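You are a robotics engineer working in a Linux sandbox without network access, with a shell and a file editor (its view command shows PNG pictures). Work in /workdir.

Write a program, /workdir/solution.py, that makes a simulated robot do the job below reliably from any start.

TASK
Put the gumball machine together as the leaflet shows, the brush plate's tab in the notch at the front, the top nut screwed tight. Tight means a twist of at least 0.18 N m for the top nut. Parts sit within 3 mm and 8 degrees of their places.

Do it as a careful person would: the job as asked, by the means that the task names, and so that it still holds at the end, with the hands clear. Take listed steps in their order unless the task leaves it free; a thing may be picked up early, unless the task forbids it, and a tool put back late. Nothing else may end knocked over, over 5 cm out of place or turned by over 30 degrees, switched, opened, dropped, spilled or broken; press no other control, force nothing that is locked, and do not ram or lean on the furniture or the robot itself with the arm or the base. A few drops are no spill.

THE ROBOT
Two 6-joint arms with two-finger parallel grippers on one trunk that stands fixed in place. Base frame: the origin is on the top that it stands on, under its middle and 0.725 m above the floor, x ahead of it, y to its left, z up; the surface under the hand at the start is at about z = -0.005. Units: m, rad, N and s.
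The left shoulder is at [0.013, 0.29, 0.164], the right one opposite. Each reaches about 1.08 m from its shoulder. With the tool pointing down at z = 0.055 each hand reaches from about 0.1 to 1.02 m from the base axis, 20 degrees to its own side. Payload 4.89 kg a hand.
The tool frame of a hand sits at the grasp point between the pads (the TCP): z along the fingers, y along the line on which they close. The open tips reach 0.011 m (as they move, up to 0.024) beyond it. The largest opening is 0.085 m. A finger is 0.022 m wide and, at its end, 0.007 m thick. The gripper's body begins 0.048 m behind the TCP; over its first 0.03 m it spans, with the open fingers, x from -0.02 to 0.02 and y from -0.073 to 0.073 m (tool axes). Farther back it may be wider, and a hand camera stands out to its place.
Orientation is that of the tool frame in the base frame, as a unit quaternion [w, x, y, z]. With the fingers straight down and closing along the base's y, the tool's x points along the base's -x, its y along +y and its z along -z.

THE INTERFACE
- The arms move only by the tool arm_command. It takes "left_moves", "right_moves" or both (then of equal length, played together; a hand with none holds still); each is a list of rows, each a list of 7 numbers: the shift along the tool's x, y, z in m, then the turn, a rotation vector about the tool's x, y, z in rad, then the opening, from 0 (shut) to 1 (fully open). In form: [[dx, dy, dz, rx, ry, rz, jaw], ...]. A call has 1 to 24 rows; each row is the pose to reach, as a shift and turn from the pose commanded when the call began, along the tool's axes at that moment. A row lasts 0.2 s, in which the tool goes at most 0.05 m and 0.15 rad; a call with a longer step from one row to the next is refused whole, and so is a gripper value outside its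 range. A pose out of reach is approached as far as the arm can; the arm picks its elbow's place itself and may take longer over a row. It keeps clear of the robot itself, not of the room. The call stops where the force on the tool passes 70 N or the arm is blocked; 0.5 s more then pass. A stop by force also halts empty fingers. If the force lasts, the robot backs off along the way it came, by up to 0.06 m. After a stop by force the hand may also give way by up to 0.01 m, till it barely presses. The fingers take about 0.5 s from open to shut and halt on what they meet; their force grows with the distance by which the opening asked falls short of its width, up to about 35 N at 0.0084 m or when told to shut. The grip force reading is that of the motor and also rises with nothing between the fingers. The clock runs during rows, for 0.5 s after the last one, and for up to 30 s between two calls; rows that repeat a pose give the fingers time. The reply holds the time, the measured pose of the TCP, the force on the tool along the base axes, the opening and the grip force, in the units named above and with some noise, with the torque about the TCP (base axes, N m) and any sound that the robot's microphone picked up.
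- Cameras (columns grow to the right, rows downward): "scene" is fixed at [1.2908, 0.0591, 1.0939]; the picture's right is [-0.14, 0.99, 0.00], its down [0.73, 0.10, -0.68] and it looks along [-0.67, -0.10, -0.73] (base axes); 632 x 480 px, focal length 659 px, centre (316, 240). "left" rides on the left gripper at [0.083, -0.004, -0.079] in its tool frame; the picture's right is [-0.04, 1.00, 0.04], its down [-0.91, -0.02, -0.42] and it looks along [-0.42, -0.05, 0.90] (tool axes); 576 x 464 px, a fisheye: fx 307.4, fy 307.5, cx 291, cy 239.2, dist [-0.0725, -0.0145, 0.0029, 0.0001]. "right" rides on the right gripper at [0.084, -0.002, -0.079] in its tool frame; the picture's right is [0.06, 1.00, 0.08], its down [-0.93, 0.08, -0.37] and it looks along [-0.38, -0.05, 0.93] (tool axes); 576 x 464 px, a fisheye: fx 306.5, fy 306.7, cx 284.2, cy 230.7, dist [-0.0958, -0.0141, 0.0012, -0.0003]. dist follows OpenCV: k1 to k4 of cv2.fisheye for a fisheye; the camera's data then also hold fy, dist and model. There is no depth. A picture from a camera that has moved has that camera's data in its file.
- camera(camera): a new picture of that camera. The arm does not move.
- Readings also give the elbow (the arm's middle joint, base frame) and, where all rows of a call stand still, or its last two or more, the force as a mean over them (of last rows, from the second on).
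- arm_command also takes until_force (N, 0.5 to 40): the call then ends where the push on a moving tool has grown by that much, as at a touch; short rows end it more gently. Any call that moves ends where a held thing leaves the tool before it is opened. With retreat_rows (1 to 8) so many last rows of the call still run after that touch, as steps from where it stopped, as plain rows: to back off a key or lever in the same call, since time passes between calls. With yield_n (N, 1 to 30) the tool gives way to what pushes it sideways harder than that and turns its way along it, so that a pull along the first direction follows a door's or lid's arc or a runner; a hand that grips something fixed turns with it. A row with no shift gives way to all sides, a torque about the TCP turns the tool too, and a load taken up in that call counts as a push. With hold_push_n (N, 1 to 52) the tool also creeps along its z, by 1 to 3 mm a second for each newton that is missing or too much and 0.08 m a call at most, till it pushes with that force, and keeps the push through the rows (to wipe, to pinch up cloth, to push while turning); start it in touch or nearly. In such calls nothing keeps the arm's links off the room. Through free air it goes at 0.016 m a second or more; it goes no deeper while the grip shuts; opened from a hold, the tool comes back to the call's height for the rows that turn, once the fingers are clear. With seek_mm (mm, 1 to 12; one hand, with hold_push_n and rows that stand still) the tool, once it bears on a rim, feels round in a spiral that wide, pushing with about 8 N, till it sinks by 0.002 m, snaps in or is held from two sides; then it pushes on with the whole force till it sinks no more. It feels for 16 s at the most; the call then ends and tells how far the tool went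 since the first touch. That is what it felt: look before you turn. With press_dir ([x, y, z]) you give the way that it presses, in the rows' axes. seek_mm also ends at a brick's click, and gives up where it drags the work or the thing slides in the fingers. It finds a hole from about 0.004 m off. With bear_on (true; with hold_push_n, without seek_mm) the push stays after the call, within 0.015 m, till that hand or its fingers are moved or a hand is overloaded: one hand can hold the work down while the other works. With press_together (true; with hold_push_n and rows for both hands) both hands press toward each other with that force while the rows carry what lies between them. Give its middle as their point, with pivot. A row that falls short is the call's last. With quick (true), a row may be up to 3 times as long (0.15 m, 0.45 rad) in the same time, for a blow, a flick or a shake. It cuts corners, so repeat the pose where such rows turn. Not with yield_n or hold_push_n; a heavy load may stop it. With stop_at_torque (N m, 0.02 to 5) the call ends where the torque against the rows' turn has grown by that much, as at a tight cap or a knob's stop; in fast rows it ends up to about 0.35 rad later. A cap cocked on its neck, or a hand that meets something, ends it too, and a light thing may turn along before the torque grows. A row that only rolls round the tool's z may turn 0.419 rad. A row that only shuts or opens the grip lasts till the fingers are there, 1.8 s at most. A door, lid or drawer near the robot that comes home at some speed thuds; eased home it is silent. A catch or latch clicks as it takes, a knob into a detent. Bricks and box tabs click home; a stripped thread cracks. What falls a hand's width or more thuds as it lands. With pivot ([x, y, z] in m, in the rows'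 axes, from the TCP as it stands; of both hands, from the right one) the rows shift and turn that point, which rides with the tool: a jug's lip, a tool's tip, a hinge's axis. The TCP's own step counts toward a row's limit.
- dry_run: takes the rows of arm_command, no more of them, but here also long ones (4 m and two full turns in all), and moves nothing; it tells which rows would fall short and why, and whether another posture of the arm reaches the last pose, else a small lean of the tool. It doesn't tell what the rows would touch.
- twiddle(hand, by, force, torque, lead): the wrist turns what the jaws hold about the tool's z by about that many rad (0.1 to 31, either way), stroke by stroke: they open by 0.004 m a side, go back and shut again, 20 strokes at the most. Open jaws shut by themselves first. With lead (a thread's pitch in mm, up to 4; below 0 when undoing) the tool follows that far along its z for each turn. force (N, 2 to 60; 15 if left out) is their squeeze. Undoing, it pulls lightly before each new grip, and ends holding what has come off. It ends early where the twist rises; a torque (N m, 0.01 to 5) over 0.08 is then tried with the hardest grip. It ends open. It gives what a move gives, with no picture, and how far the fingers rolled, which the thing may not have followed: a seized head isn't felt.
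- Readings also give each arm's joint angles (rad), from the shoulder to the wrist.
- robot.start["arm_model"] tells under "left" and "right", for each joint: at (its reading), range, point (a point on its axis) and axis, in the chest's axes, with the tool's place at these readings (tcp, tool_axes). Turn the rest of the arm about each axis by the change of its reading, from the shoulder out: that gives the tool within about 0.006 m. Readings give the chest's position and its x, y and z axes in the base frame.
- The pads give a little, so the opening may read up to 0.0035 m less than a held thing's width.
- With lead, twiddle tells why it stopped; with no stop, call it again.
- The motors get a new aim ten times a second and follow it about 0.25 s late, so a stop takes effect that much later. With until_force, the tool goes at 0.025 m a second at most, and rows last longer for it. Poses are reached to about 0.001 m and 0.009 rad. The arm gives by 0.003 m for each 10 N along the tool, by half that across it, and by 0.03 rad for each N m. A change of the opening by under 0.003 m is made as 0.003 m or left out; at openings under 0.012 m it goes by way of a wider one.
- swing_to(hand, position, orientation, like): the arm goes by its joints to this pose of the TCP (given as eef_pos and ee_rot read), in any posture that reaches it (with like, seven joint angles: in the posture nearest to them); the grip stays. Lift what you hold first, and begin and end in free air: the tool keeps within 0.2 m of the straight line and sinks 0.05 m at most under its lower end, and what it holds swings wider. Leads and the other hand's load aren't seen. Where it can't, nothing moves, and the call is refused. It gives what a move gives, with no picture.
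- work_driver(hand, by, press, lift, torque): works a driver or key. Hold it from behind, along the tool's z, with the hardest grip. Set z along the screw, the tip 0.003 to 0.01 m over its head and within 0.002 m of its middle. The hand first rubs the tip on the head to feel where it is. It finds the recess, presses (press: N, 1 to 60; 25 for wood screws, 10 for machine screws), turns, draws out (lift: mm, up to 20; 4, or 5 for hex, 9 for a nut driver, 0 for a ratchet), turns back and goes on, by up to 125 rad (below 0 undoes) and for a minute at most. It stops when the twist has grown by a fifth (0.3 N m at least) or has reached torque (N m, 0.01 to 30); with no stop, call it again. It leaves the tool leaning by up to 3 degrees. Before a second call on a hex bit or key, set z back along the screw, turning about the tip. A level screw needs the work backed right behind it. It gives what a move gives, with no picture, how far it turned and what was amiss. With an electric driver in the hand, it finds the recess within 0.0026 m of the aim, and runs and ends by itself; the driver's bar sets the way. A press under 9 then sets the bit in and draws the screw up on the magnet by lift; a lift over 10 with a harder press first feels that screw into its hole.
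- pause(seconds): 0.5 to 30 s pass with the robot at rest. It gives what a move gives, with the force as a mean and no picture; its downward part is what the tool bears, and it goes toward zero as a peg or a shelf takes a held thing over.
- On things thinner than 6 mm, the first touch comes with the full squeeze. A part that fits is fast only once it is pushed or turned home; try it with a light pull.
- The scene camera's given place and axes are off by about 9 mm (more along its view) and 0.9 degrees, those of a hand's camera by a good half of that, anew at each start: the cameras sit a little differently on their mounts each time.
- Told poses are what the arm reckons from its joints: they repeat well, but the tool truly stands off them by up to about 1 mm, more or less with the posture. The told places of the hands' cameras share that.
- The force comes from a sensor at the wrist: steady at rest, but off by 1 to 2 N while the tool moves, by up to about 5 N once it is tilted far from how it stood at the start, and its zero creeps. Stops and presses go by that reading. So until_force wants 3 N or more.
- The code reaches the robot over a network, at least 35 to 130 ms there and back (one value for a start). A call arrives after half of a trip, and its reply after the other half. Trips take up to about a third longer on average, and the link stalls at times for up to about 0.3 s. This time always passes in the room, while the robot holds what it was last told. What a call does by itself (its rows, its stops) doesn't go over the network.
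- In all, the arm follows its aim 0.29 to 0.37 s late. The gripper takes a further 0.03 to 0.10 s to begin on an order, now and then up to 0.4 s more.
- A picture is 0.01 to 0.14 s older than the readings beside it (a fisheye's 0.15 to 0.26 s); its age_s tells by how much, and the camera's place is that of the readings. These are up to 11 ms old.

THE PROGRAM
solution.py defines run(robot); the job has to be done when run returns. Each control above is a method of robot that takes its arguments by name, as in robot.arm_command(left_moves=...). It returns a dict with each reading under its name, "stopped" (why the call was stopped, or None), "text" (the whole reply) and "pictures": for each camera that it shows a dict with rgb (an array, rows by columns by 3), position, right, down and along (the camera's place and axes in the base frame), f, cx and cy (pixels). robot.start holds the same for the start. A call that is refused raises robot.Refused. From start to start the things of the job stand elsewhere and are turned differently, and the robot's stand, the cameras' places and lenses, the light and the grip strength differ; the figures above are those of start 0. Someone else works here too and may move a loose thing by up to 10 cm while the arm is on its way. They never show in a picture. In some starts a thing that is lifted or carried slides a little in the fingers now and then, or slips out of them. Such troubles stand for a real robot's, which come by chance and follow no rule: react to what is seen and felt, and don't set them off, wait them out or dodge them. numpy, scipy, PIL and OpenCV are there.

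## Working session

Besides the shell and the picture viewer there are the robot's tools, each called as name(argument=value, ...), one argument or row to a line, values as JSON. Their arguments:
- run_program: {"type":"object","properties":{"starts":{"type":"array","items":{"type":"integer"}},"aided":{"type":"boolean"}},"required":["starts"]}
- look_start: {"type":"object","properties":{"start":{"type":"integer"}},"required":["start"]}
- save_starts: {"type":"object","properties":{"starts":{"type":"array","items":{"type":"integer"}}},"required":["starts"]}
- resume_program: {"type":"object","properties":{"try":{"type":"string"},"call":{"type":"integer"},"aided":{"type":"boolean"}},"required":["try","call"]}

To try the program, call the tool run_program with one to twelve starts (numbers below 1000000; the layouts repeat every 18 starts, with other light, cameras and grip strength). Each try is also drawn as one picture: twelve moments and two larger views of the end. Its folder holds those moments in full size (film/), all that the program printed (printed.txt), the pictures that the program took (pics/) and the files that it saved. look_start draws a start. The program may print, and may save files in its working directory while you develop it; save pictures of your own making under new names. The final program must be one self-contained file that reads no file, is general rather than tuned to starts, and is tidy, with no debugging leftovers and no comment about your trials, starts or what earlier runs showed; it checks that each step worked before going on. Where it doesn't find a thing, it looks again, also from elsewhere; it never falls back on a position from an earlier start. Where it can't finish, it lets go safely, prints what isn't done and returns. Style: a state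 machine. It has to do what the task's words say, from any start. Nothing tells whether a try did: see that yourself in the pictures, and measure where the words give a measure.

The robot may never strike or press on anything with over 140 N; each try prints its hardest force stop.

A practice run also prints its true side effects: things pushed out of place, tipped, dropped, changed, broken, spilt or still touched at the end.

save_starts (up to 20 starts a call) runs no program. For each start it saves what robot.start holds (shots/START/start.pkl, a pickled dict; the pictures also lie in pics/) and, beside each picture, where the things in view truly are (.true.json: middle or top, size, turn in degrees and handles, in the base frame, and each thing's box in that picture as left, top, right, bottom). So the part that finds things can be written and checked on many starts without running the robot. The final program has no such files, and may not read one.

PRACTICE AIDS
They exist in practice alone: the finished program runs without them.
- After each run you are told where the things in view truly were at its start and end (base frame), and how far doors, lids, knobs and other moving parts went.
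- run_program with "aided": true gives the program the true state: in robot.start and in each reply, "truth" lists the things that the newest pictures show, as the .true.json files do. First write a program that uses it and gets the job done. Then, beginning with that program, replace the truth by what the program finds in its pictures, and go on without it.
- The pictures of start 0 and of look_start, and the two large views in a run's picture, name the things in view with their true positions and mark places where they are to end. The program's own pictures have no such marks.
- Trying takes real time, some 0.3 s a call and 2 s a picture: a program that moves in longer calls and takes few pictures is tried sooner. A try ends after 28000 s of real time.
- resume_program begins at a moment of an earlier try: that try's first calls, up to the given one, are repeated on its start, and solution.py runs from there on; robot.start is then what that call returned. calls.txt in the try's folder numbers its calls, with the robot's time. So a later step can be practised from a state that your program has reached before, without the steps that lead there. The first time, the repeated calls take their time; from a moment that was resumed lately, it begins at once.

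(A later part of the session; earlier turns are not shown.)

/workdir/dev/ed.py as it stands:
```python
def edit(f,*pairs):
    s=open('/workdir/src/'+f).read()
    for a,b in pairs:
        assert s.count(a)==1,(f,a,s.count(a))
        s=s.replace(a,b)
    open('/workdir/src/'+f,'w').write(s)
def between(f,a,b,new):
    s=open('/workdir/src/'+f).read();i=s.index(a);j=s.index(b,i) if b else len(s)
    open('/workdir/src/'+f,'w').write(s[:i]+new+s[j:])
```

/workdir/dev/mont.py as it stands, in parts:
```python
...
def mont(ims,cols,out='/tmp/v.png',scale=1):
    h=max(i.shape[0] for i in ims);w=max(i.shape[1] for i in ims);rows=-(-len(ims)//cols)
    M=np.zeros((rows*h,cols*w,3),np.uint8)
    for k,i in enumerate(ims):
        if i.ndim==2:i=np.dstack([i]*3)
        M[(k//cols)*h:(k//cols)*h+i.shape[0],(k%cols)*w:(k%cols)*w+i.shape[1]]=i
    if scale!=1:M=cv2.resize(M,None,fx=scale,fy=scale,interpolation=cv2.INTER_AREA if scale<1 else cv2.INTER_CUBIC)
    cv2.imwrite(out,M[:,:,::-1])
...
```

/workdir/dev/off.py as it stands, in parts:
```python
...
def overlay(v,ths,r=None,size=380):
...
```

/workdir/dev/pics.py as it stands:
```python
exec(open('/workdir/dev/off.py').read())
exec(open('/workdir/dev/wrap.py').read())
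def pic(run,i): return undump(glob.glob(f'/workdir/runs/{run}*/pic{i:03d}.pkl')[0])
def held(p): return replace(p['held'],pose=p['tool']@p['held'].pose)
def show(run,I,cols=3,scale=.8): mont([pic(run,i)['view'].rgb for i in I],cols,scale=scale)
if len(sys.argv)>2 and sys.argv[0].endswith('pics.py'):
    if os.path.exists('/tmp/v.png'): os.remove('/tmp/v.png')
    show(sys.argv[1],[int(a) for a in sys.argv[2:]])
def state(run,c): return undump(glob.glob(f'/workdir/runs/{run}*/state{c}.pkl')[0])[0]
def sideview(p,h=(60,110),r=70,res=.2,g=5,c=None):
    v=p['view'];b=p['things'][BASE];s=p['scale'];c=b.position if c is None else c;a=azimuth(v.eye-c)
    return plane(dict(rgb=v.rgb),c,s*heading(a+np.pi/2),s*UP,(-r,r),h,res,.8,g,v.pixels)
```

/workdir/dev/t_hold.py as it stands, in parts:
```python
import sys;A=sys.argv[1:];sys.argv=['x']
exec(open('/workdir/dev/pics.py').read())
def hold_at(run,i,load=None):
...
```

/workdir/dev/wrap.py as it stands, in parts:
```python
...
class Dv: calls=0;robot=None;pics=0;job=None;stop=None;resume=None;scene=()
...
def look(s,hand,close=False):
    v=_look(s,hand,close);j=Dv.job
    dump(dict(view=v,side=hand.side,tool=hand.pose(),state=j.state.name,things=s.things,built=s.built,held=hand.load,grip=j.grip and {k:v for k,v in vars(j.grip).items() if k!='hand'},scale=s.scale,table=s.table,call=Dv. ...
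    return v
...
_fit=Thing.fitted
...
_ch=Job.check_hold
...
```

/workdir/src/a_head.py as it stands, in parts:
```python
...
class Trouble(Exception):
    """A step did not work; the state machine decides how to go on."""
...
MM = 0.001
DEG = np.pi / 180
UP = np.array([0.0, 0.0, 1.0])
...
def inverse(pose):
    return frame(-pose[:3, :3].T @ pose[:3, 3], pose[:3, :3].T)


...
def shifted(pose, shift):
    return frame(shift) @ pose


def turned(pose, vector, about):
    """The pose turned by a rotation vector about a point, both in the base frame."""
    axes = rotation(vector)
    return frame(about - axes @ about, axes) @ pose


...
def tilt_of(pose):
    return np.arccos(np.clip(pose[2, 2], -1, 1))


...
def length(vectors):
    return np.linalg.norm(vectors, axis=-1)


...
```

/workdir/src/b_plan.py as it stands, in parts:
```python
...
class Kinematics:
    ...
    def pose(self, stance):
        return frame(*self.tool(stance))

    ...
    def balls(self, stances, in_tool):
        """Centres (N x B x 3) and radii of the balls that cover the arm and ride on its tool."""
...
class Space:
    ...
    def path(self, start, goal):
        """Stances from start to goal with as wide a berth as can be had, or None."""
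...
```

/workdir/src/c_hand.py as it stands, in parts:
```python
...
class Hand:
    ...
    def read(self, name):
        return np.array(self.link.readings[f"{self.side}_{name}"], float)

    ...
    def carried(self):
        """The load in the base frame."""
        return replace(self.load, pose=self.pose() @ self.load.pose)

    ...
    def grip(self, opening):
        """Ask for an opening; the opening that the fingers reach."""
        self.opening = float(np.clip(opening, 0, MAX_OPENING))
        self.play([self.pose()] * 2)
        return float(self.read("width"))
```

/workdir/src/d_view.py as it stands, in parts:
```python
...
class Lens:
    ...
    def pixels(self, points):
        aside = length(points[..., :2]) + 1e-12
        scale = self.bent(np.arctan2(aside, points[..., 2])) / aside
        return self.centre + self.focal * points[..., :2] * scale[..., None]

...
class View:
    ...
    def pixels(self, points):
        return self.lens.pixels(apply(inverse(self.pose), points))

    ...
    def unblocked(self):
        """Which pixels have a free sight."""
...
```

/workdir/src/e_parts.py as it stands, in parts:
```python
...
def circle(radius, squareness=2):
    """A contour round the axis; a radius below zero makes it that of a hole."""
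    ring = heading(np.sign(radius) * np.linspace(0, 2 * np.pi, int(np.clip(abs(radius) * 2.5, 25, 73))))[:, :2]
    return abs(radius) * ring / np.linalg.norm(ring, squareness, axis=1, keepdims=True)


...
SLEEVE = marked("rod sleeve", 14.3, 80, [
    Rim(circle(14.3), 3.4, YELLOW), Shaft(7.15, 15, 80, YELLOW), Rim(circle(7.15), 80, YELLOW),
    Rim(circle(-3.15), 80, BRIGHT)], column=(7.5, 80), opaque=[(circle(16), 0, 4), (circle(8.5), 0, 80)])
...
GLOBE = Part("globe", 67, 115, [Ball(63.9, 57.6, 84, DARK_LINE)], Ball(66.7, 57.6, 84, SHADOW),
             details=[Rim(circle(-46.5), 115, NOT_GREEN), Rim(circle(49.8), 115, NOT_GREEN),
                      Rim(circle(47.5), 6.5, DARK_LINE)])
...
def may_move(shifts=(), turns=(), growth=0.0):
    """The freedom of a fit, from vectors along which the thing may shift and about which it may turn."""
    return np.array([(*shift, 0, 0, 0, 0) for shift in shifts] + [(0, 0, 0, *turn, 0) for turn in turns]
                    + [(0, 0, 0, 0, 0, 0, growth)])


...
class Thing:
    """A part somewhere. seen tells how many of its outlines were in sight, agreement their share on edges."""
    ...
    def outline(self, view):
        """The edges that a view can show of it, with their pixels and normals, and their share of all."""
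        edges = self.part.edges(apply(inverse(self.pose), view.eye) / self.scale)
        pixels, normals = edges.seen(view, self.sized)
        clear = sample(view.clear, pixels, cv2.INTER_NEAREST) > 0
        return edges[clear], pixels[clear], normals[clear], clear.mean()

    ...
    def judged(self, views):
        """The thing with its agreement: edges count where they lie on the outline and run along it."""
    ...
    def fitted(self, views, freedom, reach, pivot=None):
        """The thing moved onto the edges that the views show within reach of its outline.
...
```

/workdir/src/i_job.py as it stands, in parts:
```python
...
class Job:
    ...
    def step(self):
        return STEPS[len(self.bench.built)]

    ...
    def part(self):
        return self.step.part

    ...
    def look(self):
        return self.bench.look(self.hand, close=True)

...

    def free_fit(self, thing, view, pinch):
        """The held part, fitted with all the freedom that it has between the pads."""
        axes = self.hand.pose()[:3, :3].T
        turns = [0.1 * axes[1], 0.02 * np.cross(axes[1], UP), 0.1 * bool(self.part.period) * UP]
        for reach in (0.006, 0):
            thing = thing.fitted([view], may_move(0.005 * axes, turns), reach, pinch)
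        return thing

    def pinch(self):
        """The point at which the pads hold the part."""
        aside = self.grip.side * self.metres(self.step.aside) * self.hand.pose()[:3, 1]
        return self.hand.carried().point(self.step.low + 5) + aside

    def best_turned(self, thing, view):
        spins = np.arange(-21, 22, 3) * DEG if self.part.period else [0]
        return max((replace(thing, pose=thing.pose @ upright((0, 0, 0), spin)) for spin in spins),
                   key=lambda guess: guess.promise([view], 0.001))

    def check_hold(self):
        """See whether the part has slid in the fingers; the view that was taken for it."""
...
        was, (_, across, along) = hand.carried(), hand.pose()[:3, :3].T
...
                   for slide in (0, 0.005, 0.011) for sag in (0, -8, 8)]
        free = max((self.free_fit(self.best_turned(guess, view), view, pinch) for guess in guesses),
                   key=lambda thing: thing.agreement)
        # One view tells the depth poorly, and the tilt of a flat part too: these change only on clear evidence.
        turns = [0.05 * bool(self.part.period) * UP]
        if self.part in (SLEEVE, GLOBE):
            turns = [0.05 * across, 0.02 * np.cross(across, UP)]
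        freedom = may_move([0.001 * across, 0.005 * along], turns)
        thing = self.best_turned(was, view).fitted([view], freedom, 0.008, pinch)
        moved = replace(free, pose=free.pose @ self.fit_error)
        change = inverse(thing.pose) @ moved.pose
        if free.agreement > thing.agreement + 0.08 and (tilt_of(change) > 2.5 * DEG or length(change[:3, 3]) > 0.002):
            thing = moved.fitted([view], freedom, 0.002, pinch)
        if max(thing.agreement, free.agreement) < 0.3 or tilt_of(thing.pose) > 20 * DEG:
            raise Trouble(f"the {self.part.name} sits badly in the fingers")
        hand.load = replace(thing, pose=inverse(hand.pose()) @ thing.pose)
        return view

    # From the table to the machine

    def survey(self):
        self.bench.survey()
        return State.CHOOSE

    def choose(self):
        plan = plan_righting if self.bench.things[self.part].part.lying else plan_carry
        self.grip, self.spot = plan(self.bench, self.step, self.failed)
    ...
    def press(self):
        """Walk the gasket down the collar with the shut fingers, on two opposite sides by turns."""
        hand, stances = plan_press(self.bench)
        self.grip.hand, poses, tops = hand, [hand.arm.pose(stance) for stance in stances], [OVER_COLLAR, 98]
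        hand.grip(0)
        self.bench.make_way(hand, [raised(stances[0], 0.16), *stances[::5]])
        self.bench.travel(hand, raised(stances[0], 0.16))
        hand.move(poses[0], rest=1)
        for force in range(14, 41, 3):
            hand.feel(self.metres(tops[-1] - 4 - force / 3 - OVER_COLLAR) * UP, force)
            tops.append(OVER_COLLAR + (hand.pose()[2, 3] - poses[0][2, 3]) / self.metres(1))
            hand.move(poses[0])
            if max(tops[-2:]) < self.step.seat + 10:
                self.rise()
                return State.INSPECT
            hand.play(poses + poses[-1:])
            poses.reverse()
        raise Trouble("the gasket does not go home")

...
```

```bash
cd /workdir && sed -n '1,/call 174/p' runs/036_start26/printed.txt | cut -c1-190; echo; sed -n '/3 PRESS/,/5 LOWER/p' runs/036_start40/printed.txt | cut -c1-190
```

```text
[call 0 t 0 real 0] 0 SURVEY
[call 34 t 97 real 92] 3 CHOOSE
    grip left (42, 0) -1 yaws 322 352 room 21 
[call 34 t 97 real 92] 3 APPROACH
    fit gasket pic 13 agree 0.99 seen 0.83 shift [ 0.1 -0.4  0. ] yaw 0.0 true-est [ 0.  0. -0.]
    fit gasket pic 14 agree 0.98 seen 0.85 shift [0.2 0.1 0. ] yaw 0.0 true-est [-0.  0. -0.]
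[call 39 t 116 real 106] 3 GRASP
    fit gasket pic 15 agree 0.94 seen 0.66 shift [0.4 0.5 0. ] yaw 0.0 true-est [-1.  1. -0.]
    hold pic 16 agree 0.82 free 0.84 slide [-0.  -0.  -0.3] turn [ 0.  0. -0.] true-est [-1.  0.  0.]
[call 47 t 126 real 115] 3 CARRY
    route [[0.16, 0.85, 0.03, -0.66], [0.16, 0.85, 0.06, -0.66], [0.22, 0.64, 0.06, -0.13], [0.22, 0.64, 0.25, -0.13], [0.26, 0.47, 0.25, -0.13]]
[call 49 t 136 real 125] 3 AIM
    hold pic 17 agree 0.83 free 0.85 slide [-0.  -0.5 -0.1] turn [ 0. -0. -0.] true-est [-0. -1. -1.]
    fit base pic 19 agree 0.86 seen 1.70 shift [ 0.4 -0.3 -0.4] yaw 0.5 true-est [-1. -0.  0.] yaw 0
    hold pic 20 agree 0.80 free 0.84 slide [-0.   0.4  0.5] turn [-0.  0.  0.] true-est [-1. -1. -0.]
[call 56 t 144 real 137] 3 LOWER
    hold pic 21 agree 0.82 free 0.84 slide [ 0.  -0.1 -0.1] turn [0. 0. 0.] true-est [-1. -1. -0.]
    feel True h 91.1 df [-0.6 -0.3  0.6]
[call 61 t 156 real 150] 3 RELEASE
[call 64 t 161 real 154] 3 PRESS
    feel False h 90.3 df [-0.5 -1.8  4.1]
    feel False h 82.8 df [-1.3  1.7  5.3]
    feel False h 79.0 df [-6.7 -2.9 20.2]
22 seat centre 0.06684650791704459
    TRUE [('gasket', [0.265, 0.474, 0.07], [0.061, 0.079], -74.0), ('gumball machine base', [0.258, 0.476, 0.107], [-0.01, 0.224], -112.0)]
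    feel True h 79.0 df [0.3 0.2 1.9]
26 seat centre 0.06684650791704459
    TRUE [('gasket', [0.265, 0.474, 0.068], [0.062, 0.073], -75.0), ('gumball machine base', [0.258, 0.476, 0.107], [-0.01, 0.224], -112.0)]
    feel True h 78.7 df [-0.7 -0.3  2.7]
32 seat centre 0.06684650791704459
    TRUE [('gasket', [0.265, 0.474, 0.067], [0.063, 0.071], -75.0), ('gumball machine base', [0.258, 0.476, 0.107], [-0.01, 0.224], -112.0)]
    feel True h 79.1 df [0.3 0.5 1.4]
32 seat centre 0.06684650791704459
    TRUE [('gasket', [0.265, 0.474, 0.067], [0.063, 0.071], -75.0), ('gumball machine base', [0.258, 0.476, 0.107], [-0.01, 0.224], -112.0)]
    feel True h 78.8 df [-0.3 -0.7  2.6]
39 seat centre 0.06684650791704459
    TRUE [('gasket', [0.265, 0.474, 0.067], [0.063, 0.071], -75.0), ('gumball machine base', [0.258, 0.476, 0.107], [-0.01, 0.224], -112.0)]
    feel True h 78.7 df [0.4 1.5 2. ]
39 seat centre 0.06684650791704459
    TRUE [('gasket', [0.265, 0.474, 0.067], [0.063, 0.071], -75.0), ('gumball machine base', [0.258, 0.476, 0.107], [-0.01, 0.224], -112.0)]
[call 106 t 265 real 243] 3 INSPECT
    fit gasket pic 22 agree 0.60 seen 1.00 shift [ 0.5 -0.9  0. ] yaw 0.0 true-est [-0.  1.  0.]
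[call 108 t 267 real 246] 3 NEXT
[call 108 t 267 real 246] 4 CHOOSE
    grip left (42, -1) -1 yaws 300 390 room 49 
[call 108 t 267 real 246] 4 APPROACH
    fit globe pic 23 agree 0.82 seen 0.85 shift [-0.4 -0.8  0. ] yaw 0.0 true-est [-1.  1. -1.]
    fit globe pic 24 agree 0.65 seen 0.88 shift [0.1 0.2 0. ] yaw 0.0 true-est [-1.  1. -1.]
[call 113 t 277 real 254] 4 GRASP
    fit globe pic 25 agree 0.55 seen 0.64 shift [ 0.8 -0.6  0. ] yaw 0.0 true-est [-0.  0.  0.]
    hold pic 26 agree 0.57 free 0.57 slide [ 0.1 -0.1  0.2] turn [-0.1 -0.6 -0.1] true-est [-1.  1.  0.]
[call 121 t 286 real 263] 4 CARRY
    route [[0.16, 0.15, 0.03, -1.05], [0.32, 0.3, 0.03, 0.52], [0.32, 0.3, 0.25, 0.52], [0.26, 0.47, 0.25, 0.52]]
[call 123 t 298 real 275] 4 AIM
    hold pic 27 agree 0.42 free 0.43 slide [0.1 0.  0.1] turn [-0.1 -0.3 -0.1] true-est [-1. -1. -0.]
    fit base pic 29 agree 0.73 seen 1.95 shift [-0.1 -0.2  0.6] yaw -0.5 true-est [-1.  0. -1.] yaw 0
    hold pic 30 agree 0.47 free 0.49 slide [-0.1  0.3  0.3] turn [0.1 0.1 0.1] true-est [-1. -0. -0.]
[call 130 t 306 real 289] 4 LOWER
    SLID pic 31 agree 0.36 free 0.35 slide [-5.6 -4.7 11.5] turn [ 0.6 -5.9  0.6] true-est [-5.  3. 12.]
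    feel True h 84.0 df [0.3 1.  0.4]
    feel True h 82.8 df [ 1.  -0.8  0.6]
    feel True h 83.0 df [-0.5 -1.2  1.7]
    feel True h 83.0 df [-0.2 -0.3  1.8]
    feel True h 82.4 df [0.4 0.3 1.3]
    feel True h 82.3 df [-0.6 -0.7  2. ]
    feel True h 82.5 df [-0.1 -1.4  1.9]
    feel True h 82.6 df [-0.6 -0.3  2.3]
    feel True h 82.7 df [0.1 0.  1.8]
    feel True h 82.7 df [-0.7 -0.4  2. ]
    feel True h 82.2 df [-0.1 -0.6  2.2]
    feel True h 82.2 df [-0.1  0.   1.7]
    feel True h 82.2 df [-0.2 -0.6  2.3]
    feel True h 82.1 df [ 0.4 -0.4  1.6]
    feel True h 82.1 df [-0.1 -0.7  2.2]
    feel True h 82.0 df [-0.3 -0.5  1.4]
    feel True h 82.1 df [-0.4 -0.7  2.1]
LOWER: the globe does not go down to its seat
[call 167 t 358 real 357] 4 RETRY
[call 168 t 366 real 367] 4 AIM
    hold pic 32 agree 0.36 free 0.28 slide [0. 0. 0.] turn [0. 0. 0.] true-est [-1.  8. 15.]
AIM: the globe sits badly in the fingers
[call 169 t 366 real 368] 4 RECOVER
[call 169 t 366 real 368] 4 SET_DOWN
    route planner
    hold pic 33 agree 0.36 free 0.28 slide [0. 0. 0.] turn [0. 0. 0.] true-est [ 8. -0. 14.]
    feel False h -7.6 df [ 0.  -0.1 -0.2]
SET_DOWN: the globe met no table
[call 174 t 384 real 393] 4 RECOVER

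[call 61 t 143 real 139] 3 PRESS
    feel False h 89.2 df [0.  0.1 2.3]
    feel False h 81.0 df [-0.3 -0.4  4.3]
    feel True h 78.6 df [ 1.5 -1.   1.7]
22 seat centre 0.07277783703998188
    TRUE [('gasket', [0.626, -0.247, 0.075], [0.068, 0.082], -166.0), ('gumball machine base', [0.63, -0.251, 0.113], [-0.006, 0.233], 41.0)]
    feel True h 79.1 df [0.9 0.7 1.9]
26 seat centre 0.07277783703998188
    TRUE [('gasket', [0.626, -0.247, 0.073], [0.068, 0.078], -166.0), ('gumball machine base', [0.63, -0.251, 0.113], [-0.006, 0.233], 41.0)]
    feel True h 78.7 df [1.5 0.3 2.1]
32 seat centre 0.07277783703998188
    TRUE [('gasket', [0.627, -0.247, 0.072], [0.068, 0.076], -166.0), ('gumball machine base', [0.63, -0.251, 0.113], [-0.006, 0.233], 41.0)]
    feel True h 78.5 df [-0.4  1.8  1.4]
32 seat centre 0.07277783703998188
    TRUE [('gasket', [0.627, -0.247, 0.072], [0.068, 0.076], -166.0), ('gumball machine base', [0.63, -0.251, 0.113], [-0.006, 0.233], 41.0)]
    feel True h 78.5 df [-0.3 -1.   3.3]
39 seat centre 0.07277783703998188
    TRUE [('gasket', [0.627, -0.247, 0.072], [0.068, 0.076], -166.0), ('gumball machine base', [0.63, -0.251, 0.113], [-0.006, 0.233], 41.0)]
    feel True h 79.0 df [ 0.3 -1.2  4.6]
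39 seat centre 0.07277783703998188
    TRUE [('gasket', [0.627, -0.247, 0.072], [0.068, 0.076], -166.0), ('gumball machine base', [0.63, -0.251, 0.113], [-0.006, 0.233], 41.0)]
[call 103 t 250 real 239] 3 INSPECT
    fit gasket pic 22 agree 0.59 seen 1.00 shift [ 1.4 -1.3  0. ] yaw 0.0 true-est [ 0.  1. -1.]
[call 105 t 252 real 241] 3 NEXT
[call 105 t 252 real 241] 4 CHOOSE
    grip right (42, -1) -1 yaws 338 668 room 66 
[call 105 t 252 real 241] 4 APPROACH
    fit globe pic 23 agree 0.69 seen 0.87 shift [-0.1  0.6  0. ] yaw 0.0 true-est [-1.  0. -1.]
    fit globe pic 24 agree 0.74 seen 0.88 shift [0.2 0.3 0. ] yaw 0.0 true-est [-1. -0. -1.]
[call 110 t 263 real 250] 4 GRASP
    fit globe pic 25 agree 0.57 seen 0.63 shift [1.8 0.3 0. ] yaw 0.0 true-est [-1. -0. -0.]
    hold pic 26 agree 0.66 free 0.68 slide [ 0.8 -0.5 -0.4] turn [-1.  -0.2 -0.9] true-est [-0. -0. -1.]
[call 118 t 272 real 260] 4 CARRY
    route [[0.55, 0.05, 0.04, -0.39], [0.58, -0.06, 0.03, -0.92], [0.58, -0.06, 0.26, -0.92], [0.63, -0.24, 0.26, -0.92]]
[call 120 t 281 real 270] 4 AIM
    hold pic 27 agree 0.59 free 0.62 slide [ 0.3  0.3 -0.9] turn [-0.4 -0.4 -0.3] true-est [-1.  1. -1.]
    fit base pic 29 agree 0.78 seen 1.92 shift [ 1.1 -0.4  0.6] yaw -0.7 true-est [-1.  1. -2.] yaw 0
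    hold pic 30 agree 0.57 free 0.57 slide [ 0.  -0.3  0.2] turn [-0.  0. -0.] true-est [-1. -0. -0.]
[call 127 t 289 real 283] 4 LOWER
    hold pic 31 agree 0.46 free 0.47 slide [-0.1  0.  -0.3] turn [0.1 0.6 0.1] true-est [-1.  1. -1.]
    feel True h 77.8 df [-0.3 -0.1  2.2]
[call 132 t 302 real 299] 4 RELEASE
[call 135 t 307 real 302] 4 INSPECT
    fit globe pic 32 agree 0.42 seen 0.86 shift [-1.  -0.8  0. ] yaw 0.0 true-est [-0.  1. -0.]
[call 137 t 308 real 304] 4 NEXT
[call 137 t 308 real 304] 5 CHOOSE
    grip right (50, 4) 0 yaws 30 97 room 26 
[call 137 t 308 real 304] 5 APPROACH
    fit lid pic 33 agree 1.00 seen 1.00 shift [1.2 1.1 0. ] yaw 0.0 true-est [-0. -1. -1.]
    fit lid pic 34 agree 1.00 seen 1.00 shift [-0.1  0.1  0. ] yaw 0.0 true-est [-0. -1. -1.]
[call 141 t 316 real 312] 5 GRASP
    fit lid pic 35 agree 0.86 seen 0.74 shift [0.3 0.4 0. ] yaw 0.0 true-est [-0. -1.  0.]
    hold pic 36 agree 0.82 free 0.89 slide [ 0.  -0.3 -0.5] turn [-0. -0.  0.] true-est [-1. -1.  0.]
[call 149 t 326 real 324] 5 CARRY
    route [[0.56, -0.48, 0.03, 0.52], [0.56, -0.48, 0.15, 0.52], [0.58, -0.41, 0.15, 0.52], [0.58, -0.41, 0.26, 0.52], [0.63, -0.25, 0.26, 1.7]]
    ! 150 heard: thud
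    ! 150 stopped in row 6 (right hand): the held thing left the tool; the commanded pose is now the measured one
CARRY: the lid slipped out of the fingers
[call 150 t 329 real 328] 5 RECOVER
[call 154 t 334 real 332] 5 SEEK
    fit base pic 38 agree 0.86 seen 2.00 shift [-0.4  0.1  0. ] yaw 0.6 true-est [-0.  1. -1.] yaw -0
    find lid pic 38 ('1.00', 0.0, array([ 0.5553, -0.4788,  0.0107]), array([0., 0., 1.]), 'true-est [ 1.  1. -1.]')
    find lid pic 38 ('1.00', 0.0, array([ 0.5553, -0.4788,  0.0107]), array([0., 0., 1.]), 'true-est [ 1.  1. -1.]')
    find lid pic 40 ('1.00', 0.0, array([ 0.5559, -0.4778,  0.0107]), array([0., 0., 1.]), 'true-est [ 0. -0. -1.]')
[call 163 t 354 real 351] 5 CHOOSE
    grip right (35, -1) 0 yaws 112 142 room 43 
[call 163 t 354 real 352] 5 APPROACH
    fit lid pic 41 agree 1.00 seen 1.00 shift [-0.9  0.5  0. ] yaw 0.0 true-est [ 1. -1. -1.]
    fit lid pic 42 agree 1.00 seen 1.00 shift [-0.1  0.1  0. ] yaw 0.0 true-est [ 1. -1. -1.]
[call 167 t 362 real 360] 5 GRASP
    fit lid pic 43 agree 0.88 seen 0.77 shift [-0.1 -0.   0. ] yaw 0.0 true-est [ 0. -1. -1.]
    hold pic 44 agree 0.79 free 0.79 slide [-0.   0.1 -0.9] turn [ 0. -0.  0.] true-est [ 1. -0. -1.]
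[call 175 t 371 real 371] 5 CARRY
    route [[0.55, -0.48, 0.03, 1.96], [0.57, -0.41, 0.03, 2.49], [0.57, -0.41, 0.26, 2.49], [0.63, -0.25, 0.26, 2.49]]
[call 177 t 380 real 384] 5 AIM
    SLID pic 45 agree 0.76 free 0.76 slide [ 4.9 -0.2  5.5] turn [ -0.7 -11.4  -0.4] true-est [-3.  2.  0.]
    fit base pic 47 agree 0.74 seen 1.34 shift [-0.8  0.3  0.4] yaw -0.4 true-est [ 0.  1. -2.] yaw 0
    hold pic 48 agree 0.76 free 0.77 slide [ 0.  -0.1  0.4] turn [-0. -0. -0.] true-est [-3.  3. -0.]
[call 184 t 388 real 399] 5 LOWER
```

```bash
cd /workdir && grep -n "def overlay" -A12 dev/*.py | head -20; cat > /tmp/t3.py <<'E'
import sys;sys.argv=['x']
exec(open('/workdir/dev/pics.py').read())
ims=[]
for run,i,k in (('036_start40',44,45),('036_start40',45,46),('036_start40',49,49),('036_start26',30,31),('036_start26',31,32),('036_start26',33,33)):
    p=pic(run,i);t=replace(pic(run,k)['held'],pose=p['tool']@pic(run,k)['held'].pose);v=p['view']
    im=cv2.resize(v.rgb,None,fx=2,fy=2,interpolation=cv2.INTER_CUBIC)
    for u in t.outline(v)[1]: cv2.circle(im,tuple(np.int32(np.rint(u*2+.5))),1,(255,255,0),-1)
    c=np.int32(v.pixels(t.middle)*2);ims.append(cv2.getRectSubPix(im,(560,560),tuple(map(float,c))))
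mont(ims,3,scale=1)
E
rm -f /tmp/v.png; python /tmp/t3.py
```

```text
dev/off.py:59:def overlay(v,ths,r=None,size=380):
dev/off.py-60-    ths=ths if isinstance(ths,list) else [ths];P=np.concatenate([t.outline(v)[1] for t in ths]);c=np.rint((P.min(0)+P.max(0))/2) if len(P) else np.array([288,232]);r=r or (int(np.ptp(P,axis=0).max()/2+8) if len(P) else 200);K=size/(2*r)
dev/off.py-61-    im=cv2.resize(cv2.getRectSubPix(v.rgb,(2*r,2*r),tuple(map(float,c+.5))),(size,size),interpolation=cv2.INTER_CUBIC)
dev/off.py-62-    for t in ths:
dev/off.py-63-        e,px,nr,_=t.outline(v)
dev/off.py-64-        if not len(px): continue
dev/off.py-65-        fo,st=nearest_edges(v,px,nr,e.shades,1.5)
dev/off.py-66-        for p,s in zip(px,st): cv2.circle(im,tuple(np.rint(((p-c-.5+r)*K-.5)*8).astype(int).tolist()),8,(0,255,255) if s>3 else (255,0,255),-1,cv2.LINE_AA,3)
dev/off.py-67-    return im
```

View /tmp/v.png

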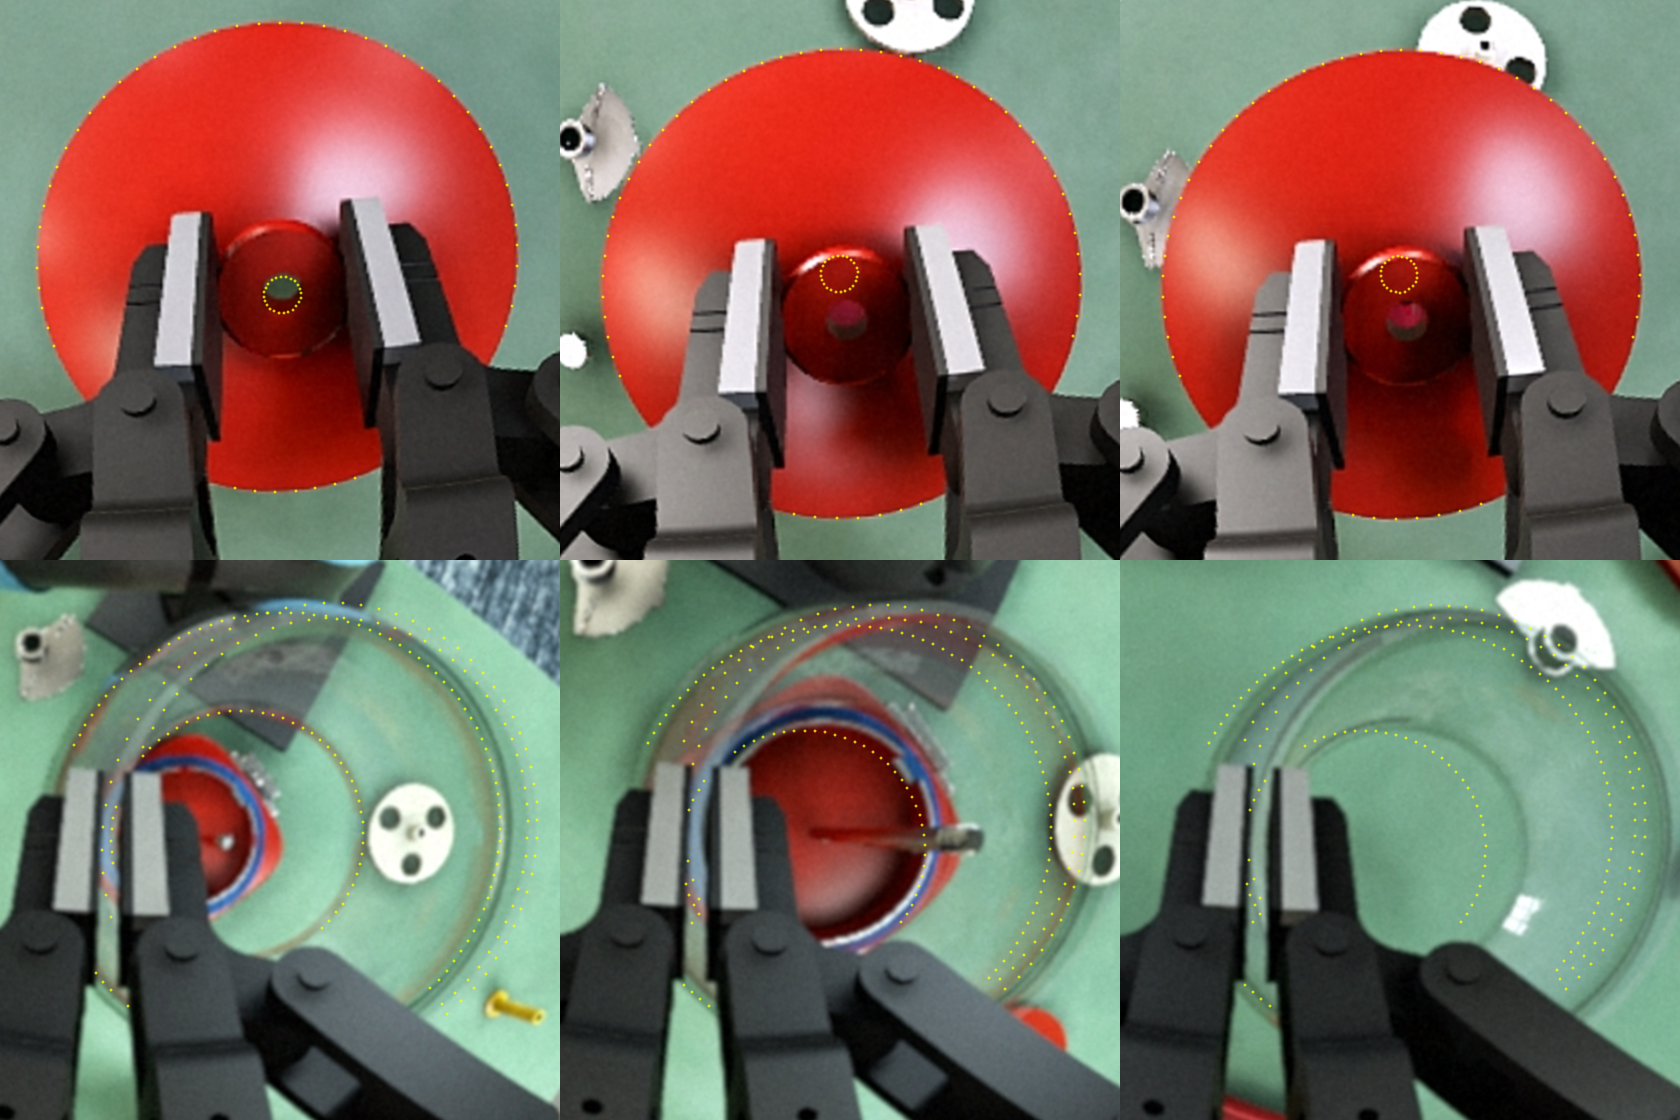

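```bash
cd /workdir && cat > /tmp/t3.py <<'E'
import sys;sys.argv=['x']
exec(open('/workdir/dev/pics.py').read())
ims=[]
for run,i,k in (('036_start26',25,26),('036_start26',26,27),('036_start26',31,31),('036_start40',25,26),('036_start40',26,27),('036_start40',31,31)):
    p=pic(run,i);t=replace(pic(run,k)['held'],pose=p['tool']@pic(run,k)['held'].pose);v=p['view']
    print(t.judged([v]).agreement,[round(replace(t,part=replace(GLOBE,features=[f],details=())).judged([v]).agreement,2) for f in GLOBE.features+GLOBE.details])
    ims.append(overlay(v,t,size=640))
mont(ims,3,scale=1)
E
rm -f /tmp/v.png; python /tmp/t3.py
```

```text
0.5454632391045244 [np.float64(0.7), np.float64(0.32), np.float64(0.56), np.float64(0.51)]
0.5713615218368886 [np.float64(0.68), np.float64(0.49), np.float64(0.42), np.float64(0.64)]
0.34962711249227113 [np.float64(0.46), np.float64(0.18), np.float64(0.22), np.float64(0.49)]
0.566400722306802 [np.float64(0.61), np.float64(0.47), np.float64(0.76), np.float64(0.37)]
0.6616575616788656 [np.float64(0.63), np.float64(0.68), np.float64(0.62), np.float64(0.76)]
0.44631792509900875 [np.float64(0.49), np.float64(0.15), np.float64(0.59), np.float64(0.51)]
```

View /tmp/v.png

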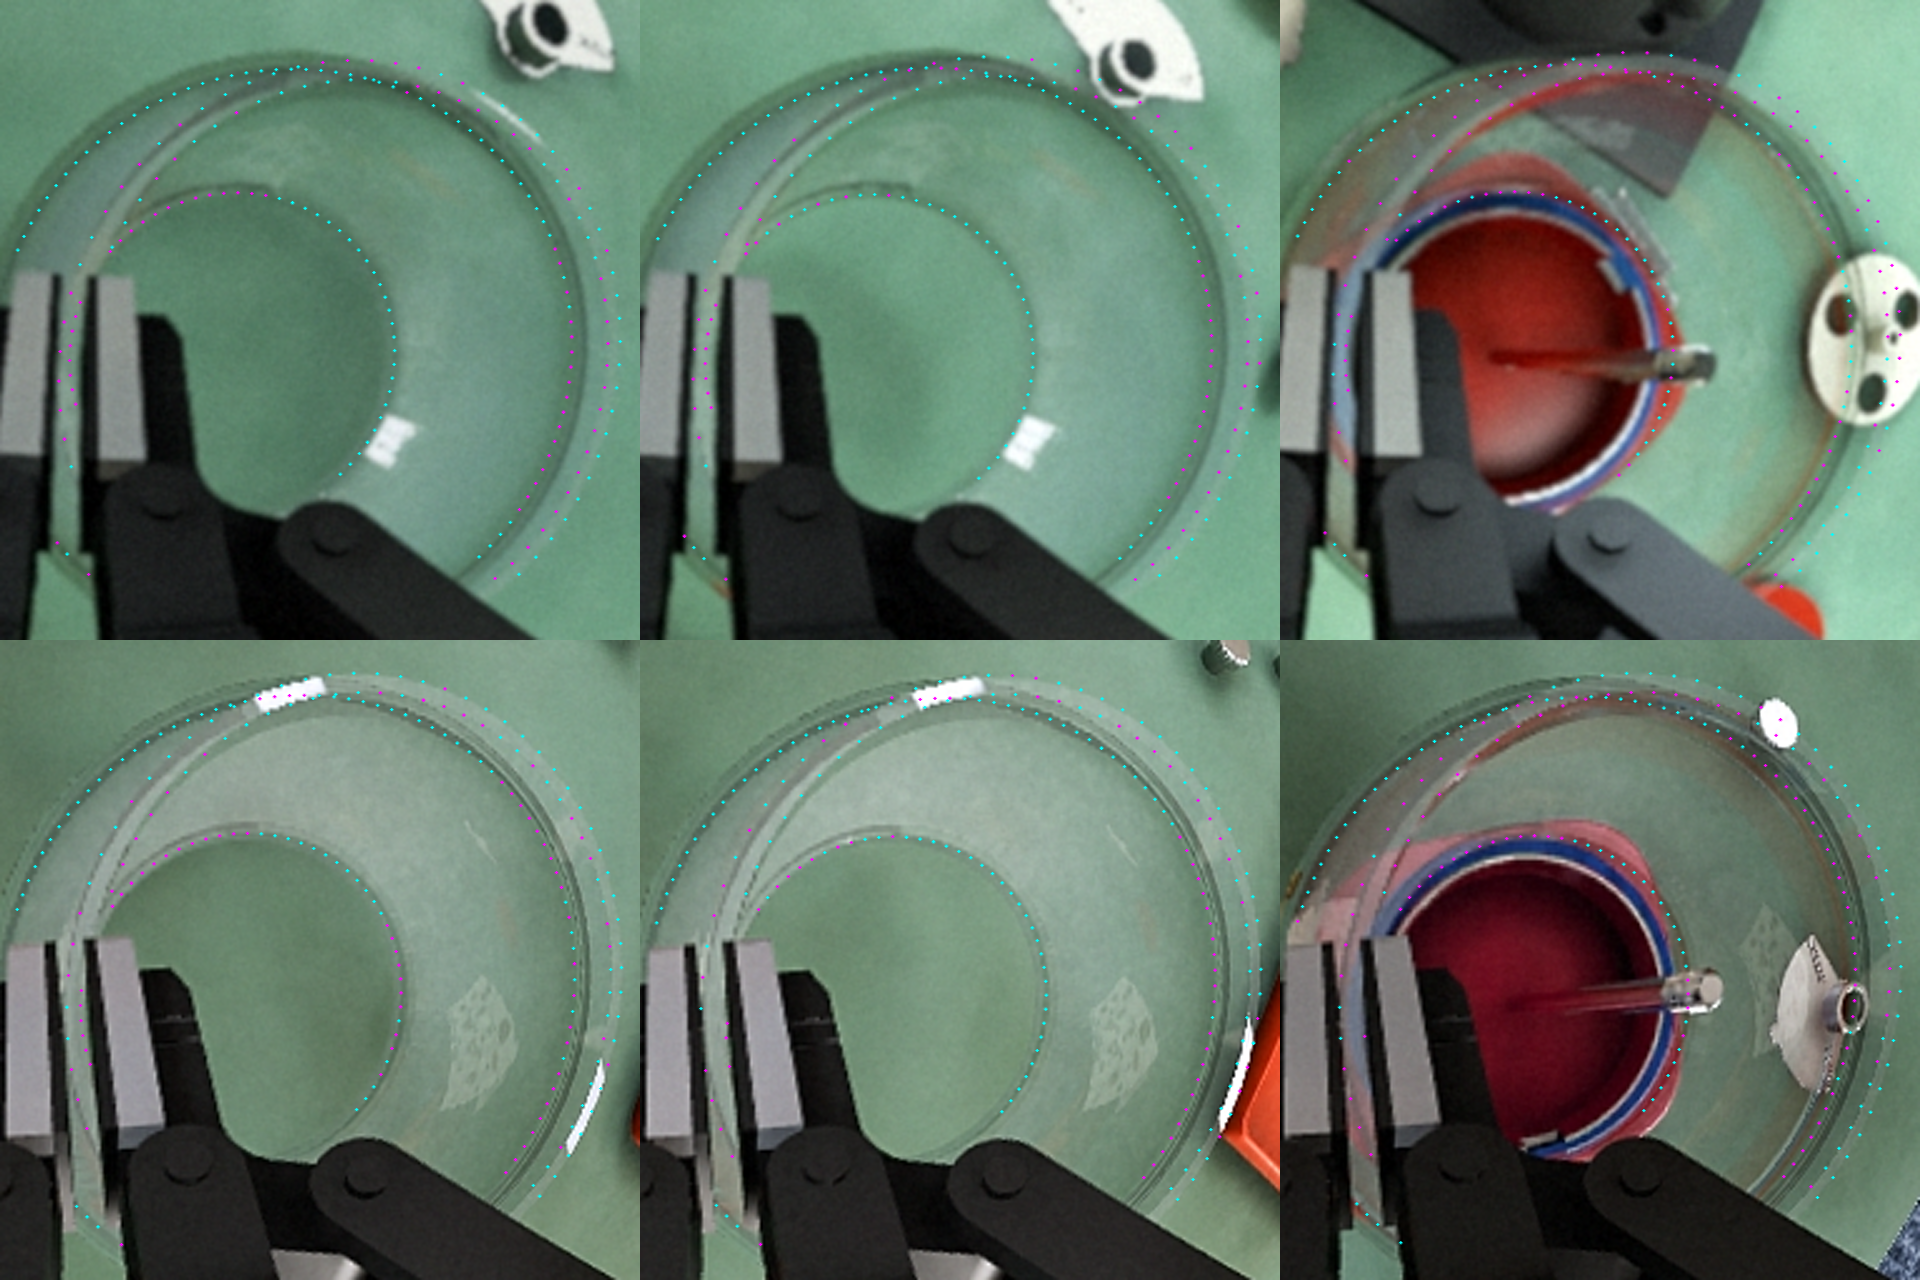

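```bash
cd /workdir && cat > /tmp/e.py <<'E'
exec(open('/workdir/dev/ed.py').read())
between('i_job.py','    def free_fit(self','    def pinch(self)','''    def free_fit(self, thing, view, pinch):
        """The held part, fitted with all the freedom that it has between the pads."""
        ahead, across, along = self.hand.pose()[:3, :3].T
        turns = [0.05 * across, 0.02 * np.cross(across, UP), 0.1 * bool(self.part.period) * UP]
        for reach in (0.005, 0):
            thing = thing.fitted([view], may_move([0.005 * ahead, 0.0001 * across, 0.005 * along], turns), reach, pinch)
        return thing

''')
between('i_job.py','    def check_hold(self','    # From the table to','''    def check_hold(self):
        """See whether the part has slid in the fingers; the view that was taken for it."""
        hand, view, pinch = self.hand, self.look(), self.pinch()
        was, across = hand.carried(), hand.pose()[:3, 1]
        guesses = [replace(was, pose=shifted(turned(was.pose, sag * DEG * across, pinch), -slide * UP))
                   for slide in (0, 0.005, 0.011) for sag in (0, -8, 8)]
        slid = max((self.free_fit(self.best_turned(guess, view), view, pinch) for guess in guesses),
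                   key=lambda thing: thing.agreement - 0.5 * tilt_of(inverse(was.pose) @ thing.pose))
        # One view tells the depth poorly, and the tilt of a flat part too: these change only on clear evidence.
        turns = [0.05 * bool(self.part.period) * UP]
        if self.part in (SLEEVE, GLOBE):
            turns = [0.01 * across, 0.01 * np.cross(across, UP)]
        freedom = may_move([0.0003 * across, 0.001 * np.cross(across, UP)], turns)
        thing = self.best_turned(was, view).fitted([view], freedom, 0.001, pinch)
        if slid.agreement > max(0.45, thing.agreement + 0.2):
            thing = replace(slid, pose=slid.pose @ self.fit_error).fitted([view], freedom, 0.001, pinch)
        elif thing.agreement < (0.2 if self.part is GLOBE else 0.35):
            raise Trouble(f"the {self.part.name} does not show in the fingers")
        hand.load = replace(thing, pose=inverse(hand.pose()) @ thing.pose)
        return view

''')
edit('i_job.py',('''        for force in range(14, 41, 3):''','''        for force in range(14, 41, 3):'''),('if max(tops[-2:]) < self.step.seat + 10:','if max(tops[-3:]) < self.step.seat + 10.5:'))
E
python /tmp/e.py; cat > dev/t_holds.py <<'E'
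import sys;A=sys.argv[1:];sys.argv=['x']
exec(open('/workdir/dev/pics.py').read())
import re
Thing.fitted=_fit
def sequences(pat):
    for d in sorted(glob.glob('/workdir/runs/'+pat)):
        run=os.path.basename(d);L=open(d+'/printed.txt').read().split('\n');seq=None
        for n,l in enumerate(L):
            m=re.match(r'\[call (\d+) .*\] \d (\w+)',l)
            if m and m[2]=='GRASP':
                if seq: yield seq
                seq=dict(run=run,pics=[],state=None,ref=None)
            elif m and seq and seq['state'] is None: seq['state']=int(m[1])
            m=re.match(r'    fit .* pic (\d+)',l)
            if m and seq and seq['ref'] is None and seq['state'] is None: seq['ref']=int(m[1])
            m=re.match(r'    (hold|SLID) pic (\d+)',l)
            if m and seq: seq['pics'].append(int(m[2]))
        if seq: yield seq
info={}
def trace(fr,ev,arg):
    if ev=='return' and fr.f_code.co_name=='check_hold': info.update(fr.f_locals)
def check(j,p,load):
    j.bench.link.readings=p['readings'];j.hand.load=load;v=p['view'];v.balls=v.balls[:0];v.clear=v.unblocked();j.look=lambda:v
    fits=[]
    def f(s,*a,**k):
        r=_fit(s,*a,**k);fits.append((sys._getframe(1).f_code.co_name,r.agreement));return r
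    Thing.fitted=f
    try: _ch(j);ok=True
    except Trouble: ok=False
    Thing.fitted=_fit
    own=[a for w,a in fits if w=='check_hold']
    return ok,own[0],max(a for w,a in fits if w=='free_fit'),len(own)>1
def err(j,l0):
    T=j.hand.pose();a,b=j.hand.carried(),replace(l0,pose=T@l0.pose);d=(a.position-b.position)*1e3
    return '%.1f,%.0f,%.0f°'%(length(d[:2]),d[2],tilt_of(inverse(b.pose)@a.pose)/DEG)
if A:
  rng=np.random.default_rng(0)
  for s in sequences(A[0]):
    if not s['pics'] or s['ref'] is None or s['state'] is None: continue
    j=state(s['run'],s['state']);Dv.job=j
    if len(A)>2 and A[2] not in j.part.name: continue
    l0=pic(s['run'],s['pics'][0])['held'];p=pic(s['run'],s['ref']);j.bench.link.readings=p['readings'];j.hand.load=l0
    j.fit_error=inverse(j.free_fit(j.hand.carried(),p['view'],j.pinch()).pose)@j.hand.carried().pose
    out=[];load=l0
    for n,i in enumerate(s['pics'][:5]):
        p=pic(s['run'],i)
        if A[1]=='slide' and n:
            j.bench.link.readings=p['readings'];j.hand.load=l0;T=j.hand.pose();dz,tw=rng.uniform(2,12),rng.choice([0,rng.uniform(-10,10)])
            load=replace(l0,pose=inverse(T)@shifted(turned(T@l0.pose,tw*DEG*T[:3,1],j.pinch()),dz*MM*UP));out.append('(%.0f %.0f°)'%(dz,tw))
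        ok,kept,free,took=check(j,p,load);load=j.hand.load
        out.append('%d:%.2f/%.2f%s%s %s |'%(i,kept,free,'*'*took,'' if ok else ' BAD',err(j,l0)))
        if not n: l0=load
    print(s['run'][1:],j.part.name[-6:],j.grip.hold[0],*out,flush=True)
E
time python dev/t_holds.py '03[3-6]*' plain
```

```text
35_start0  wheel 56 16:0.80/0.80 0.4,-0,0° | 17:0.79/0.79 0.3,0,0° | 20:0.83/0.85 0.2,-0,0° | 21:0.84/0.84 0.2,-0,0° |
35_start0  plate 56 26:0.72/0.73 0.1,-0,0° | 27:0.59/0.65 0.9,0,0° | 30:0.57/0.71 3.2,-0,0° | 31:0.62/0.76 3.3,-0,0° | 32:0.57/0.76 3.0,-0,0° |
35_start0  plate 50 45:0.81/0.83 0.2,0,0° | 46:0.59/0.70 0.9,0,0° | 49:0.58/0.75 0.9,-0,0° | 50:0.60/0.67 0.7,-0,0° | 51:0.62/0.68 0.3,-0,0° |
35_start10  wheel 27 16:0.51/0.94* 0.4,0,0° | 17:0.24/0.99* 1.9,-13,0° |
35_start10  wheel 50 21:0.98/0.99 0.2,0,0° | 22:0.92/0.93 0.2,0,0° | 25:0.92/0.93 0.1,0,0° | 26:0.90/0.91 0.2,0,0° |
35_start10  plate 15 31:0.77/0.80 0.1,0,0° | 32:0.68/0.68 0.6,-0,0° |
35_start10  plate 50 45:0.82/0.81 0.4,0,0° | 46:0.59/0.65 1.1,0,0° |
35_start4  wheel 15 16:0.85/0.88 0.3,-0,0° | 17:0.99/0.99 0.3,-0,0° |
35_start4  wheel 56 21:0.88/0.89 0.2,0,0° | 22:0.88/0.88 0.3,-0,0° | 25:0.90/0.90 0.2,0,0° | 26:0.91/0.91 0.2,-0,0° |
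35_start4  plate 56 31:0.77/0.74 0.1,-0,0° | 32:0.54/0.63 0.7,-0,0° | 35:0.55/0.67 0.7,0,0° | 36:0.55/0.62 0.7,-0,0° |
35_start4 sleeve 31 41:0.65/0.63 0.7,0,0° | 42:0.69/0.71 0.1,0,0° | 45:0.71/0.67 0.0,-0,0° | 46:0.66/0.72 0.2,-0,0° |
35_start4 gasket 27 51:0.92/0.94 0.2,-0,0° | 52:0.92/0.95 0.3,0,0° |
35_start4 gasket 42 56:0.76/0.81 0.2,0,0° | 57:0.74/0.80 0.7,-0,0° | 60:0.76/0.84 0.8,0,0° | 61:0.62/0.65 1.4,-0,0° |
35_start4 globe 42 66:0.67/0.69 0.7,1,1° | 67:0.55/0.59 0.8,-0,0° | 70:0.54/0.59 0.6,0,0° | 71:0.51/0.51 0.8,0,1° |
35_start4 lid 35 76:0.98/0.98 0.1,-0,0° | 77:0.68/0.71 0.4,-0,0° | 80:0.68/0.72 0.3,-0,0° | 81:0.70/0.76 0.3,0,0° |
35_start4 op nut 0 86:0.79/0.88 0.3,-0,0° | 87:0.84/0.86 0.1,-0,0° |
35_start4 op nut 0 91:0.95/0.95 0.1,-0,0° | 92:0.73/0.76 0.1,0,0° | 95:0.67/0.65 0.2,0,0° | 96:0.71/0.78 0.4,-0,0° |
35_start8  wheel 56 20:0.92/0.94 0.2,0,0° | 21:0.71/0.71 0.8,-0,0° | 24:0.69/0.69 0.6,0,0° | 25:0.74/0.76 0.4,0,0° |
35_start8  plate 56 30:0.63/0.67 0.5,-0,0° | 31:0.64/0.68 0.1,-0,0° | 34:0.58/0.63 0.2,-0,0° | 35:0.61/0.65 0.3,-0,0° |
35_start8 sleeve 31 40:0.87/0.88 0.1,-0,0° | 41:0.76/0.78 0.3,0,0° | 44:0.71/0.72 0.4,0,0° | 45:0.79/0.83 0.3,-0,0° |
35_start8 gasket 56 60:0.76/0.78 0.4,0,0° | 61:0.75/0.83 1.2,0,0° | 62:0.74/0.77 1.4,-0,0° |
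35_start8 gasket 56 83:0.79/0.82 0.3,-0,0° | 84:0.90/0.95 0.2,-0,0° | 87:0.88/0.95 0.1,-0,0° | 88:0.79/0.81 0.2,-0,0° |
35_start8 globe 42 93:0.75/0.75 1.3,1,1° | 94:0.57/0.56 0.8,-0,0° | 97:0.60/0.58 0.5,-0,0° | 98:0.56/0.60 0.7,-0,0° |
35_start8 lid 35 103:0.71/0.71 0.5,-0,0° | 104:0.65/0.70 0.6,-0,0° | 107:0.66/0.69 0.6,-0,0° | 108:0.67/0.74 0.4,0,0° |
35_start8 op nut 0 113:0.65/0.64 0.3,-0,0° | 114:0.72/0.74 0.3,-0,0° | 117:0.60/0.68 0.6,-0,0° | 118:0.62/0.67 0.6,-0,0° |
36_start26 gasket 42 16:0.82/0.84 0.1,0,0° | 17:0.82/0.82 0.4,0,0° | 20:0.80/0.84 0.4,-0,0° | 21:0.83/0.83 0.3,-0,0° |
36_start26 globe 42 26:0.56/0.57 0.9,0,0° | 27:0.42/0.44 0.4,-0,0° | 30:0.45/0.49 0.3,-0,0° | 31:0.34/0.35 0.3,-0,0° | 32:0.23/0.43 3.3,1,2° |
36_start40 gasket 42 16:0.89/0.91 0.3,0,0° | 17:0.92/0.93 0.4,0,0° | 20:0.93/0.93 1.4,-0,0° | 21:0.87/0.89 1.6,-0,0° |
36_start40 globe 42 26:0.65/0.69 2.0,1,1° | 27:0.60/0.61 1.9,1,1° | 30:0.57/0.58 1.6,1,1° | 31:0.47/0.47 1.2,1,1° |
36_start40 lid 50 36:0.77/0.82 0.4,0,0° |
36_start40 lid 35 44:0.79/0.79 0.4,0,0° | 45:0.67/0.70 0.4,-0,0° | 48:0.68/0.72 0.3,-0,0° | 49:0.68/0.71 0.4,-0,0° |
real	0m32.567s
user	0m32.508s
sys	0m0.332s
```

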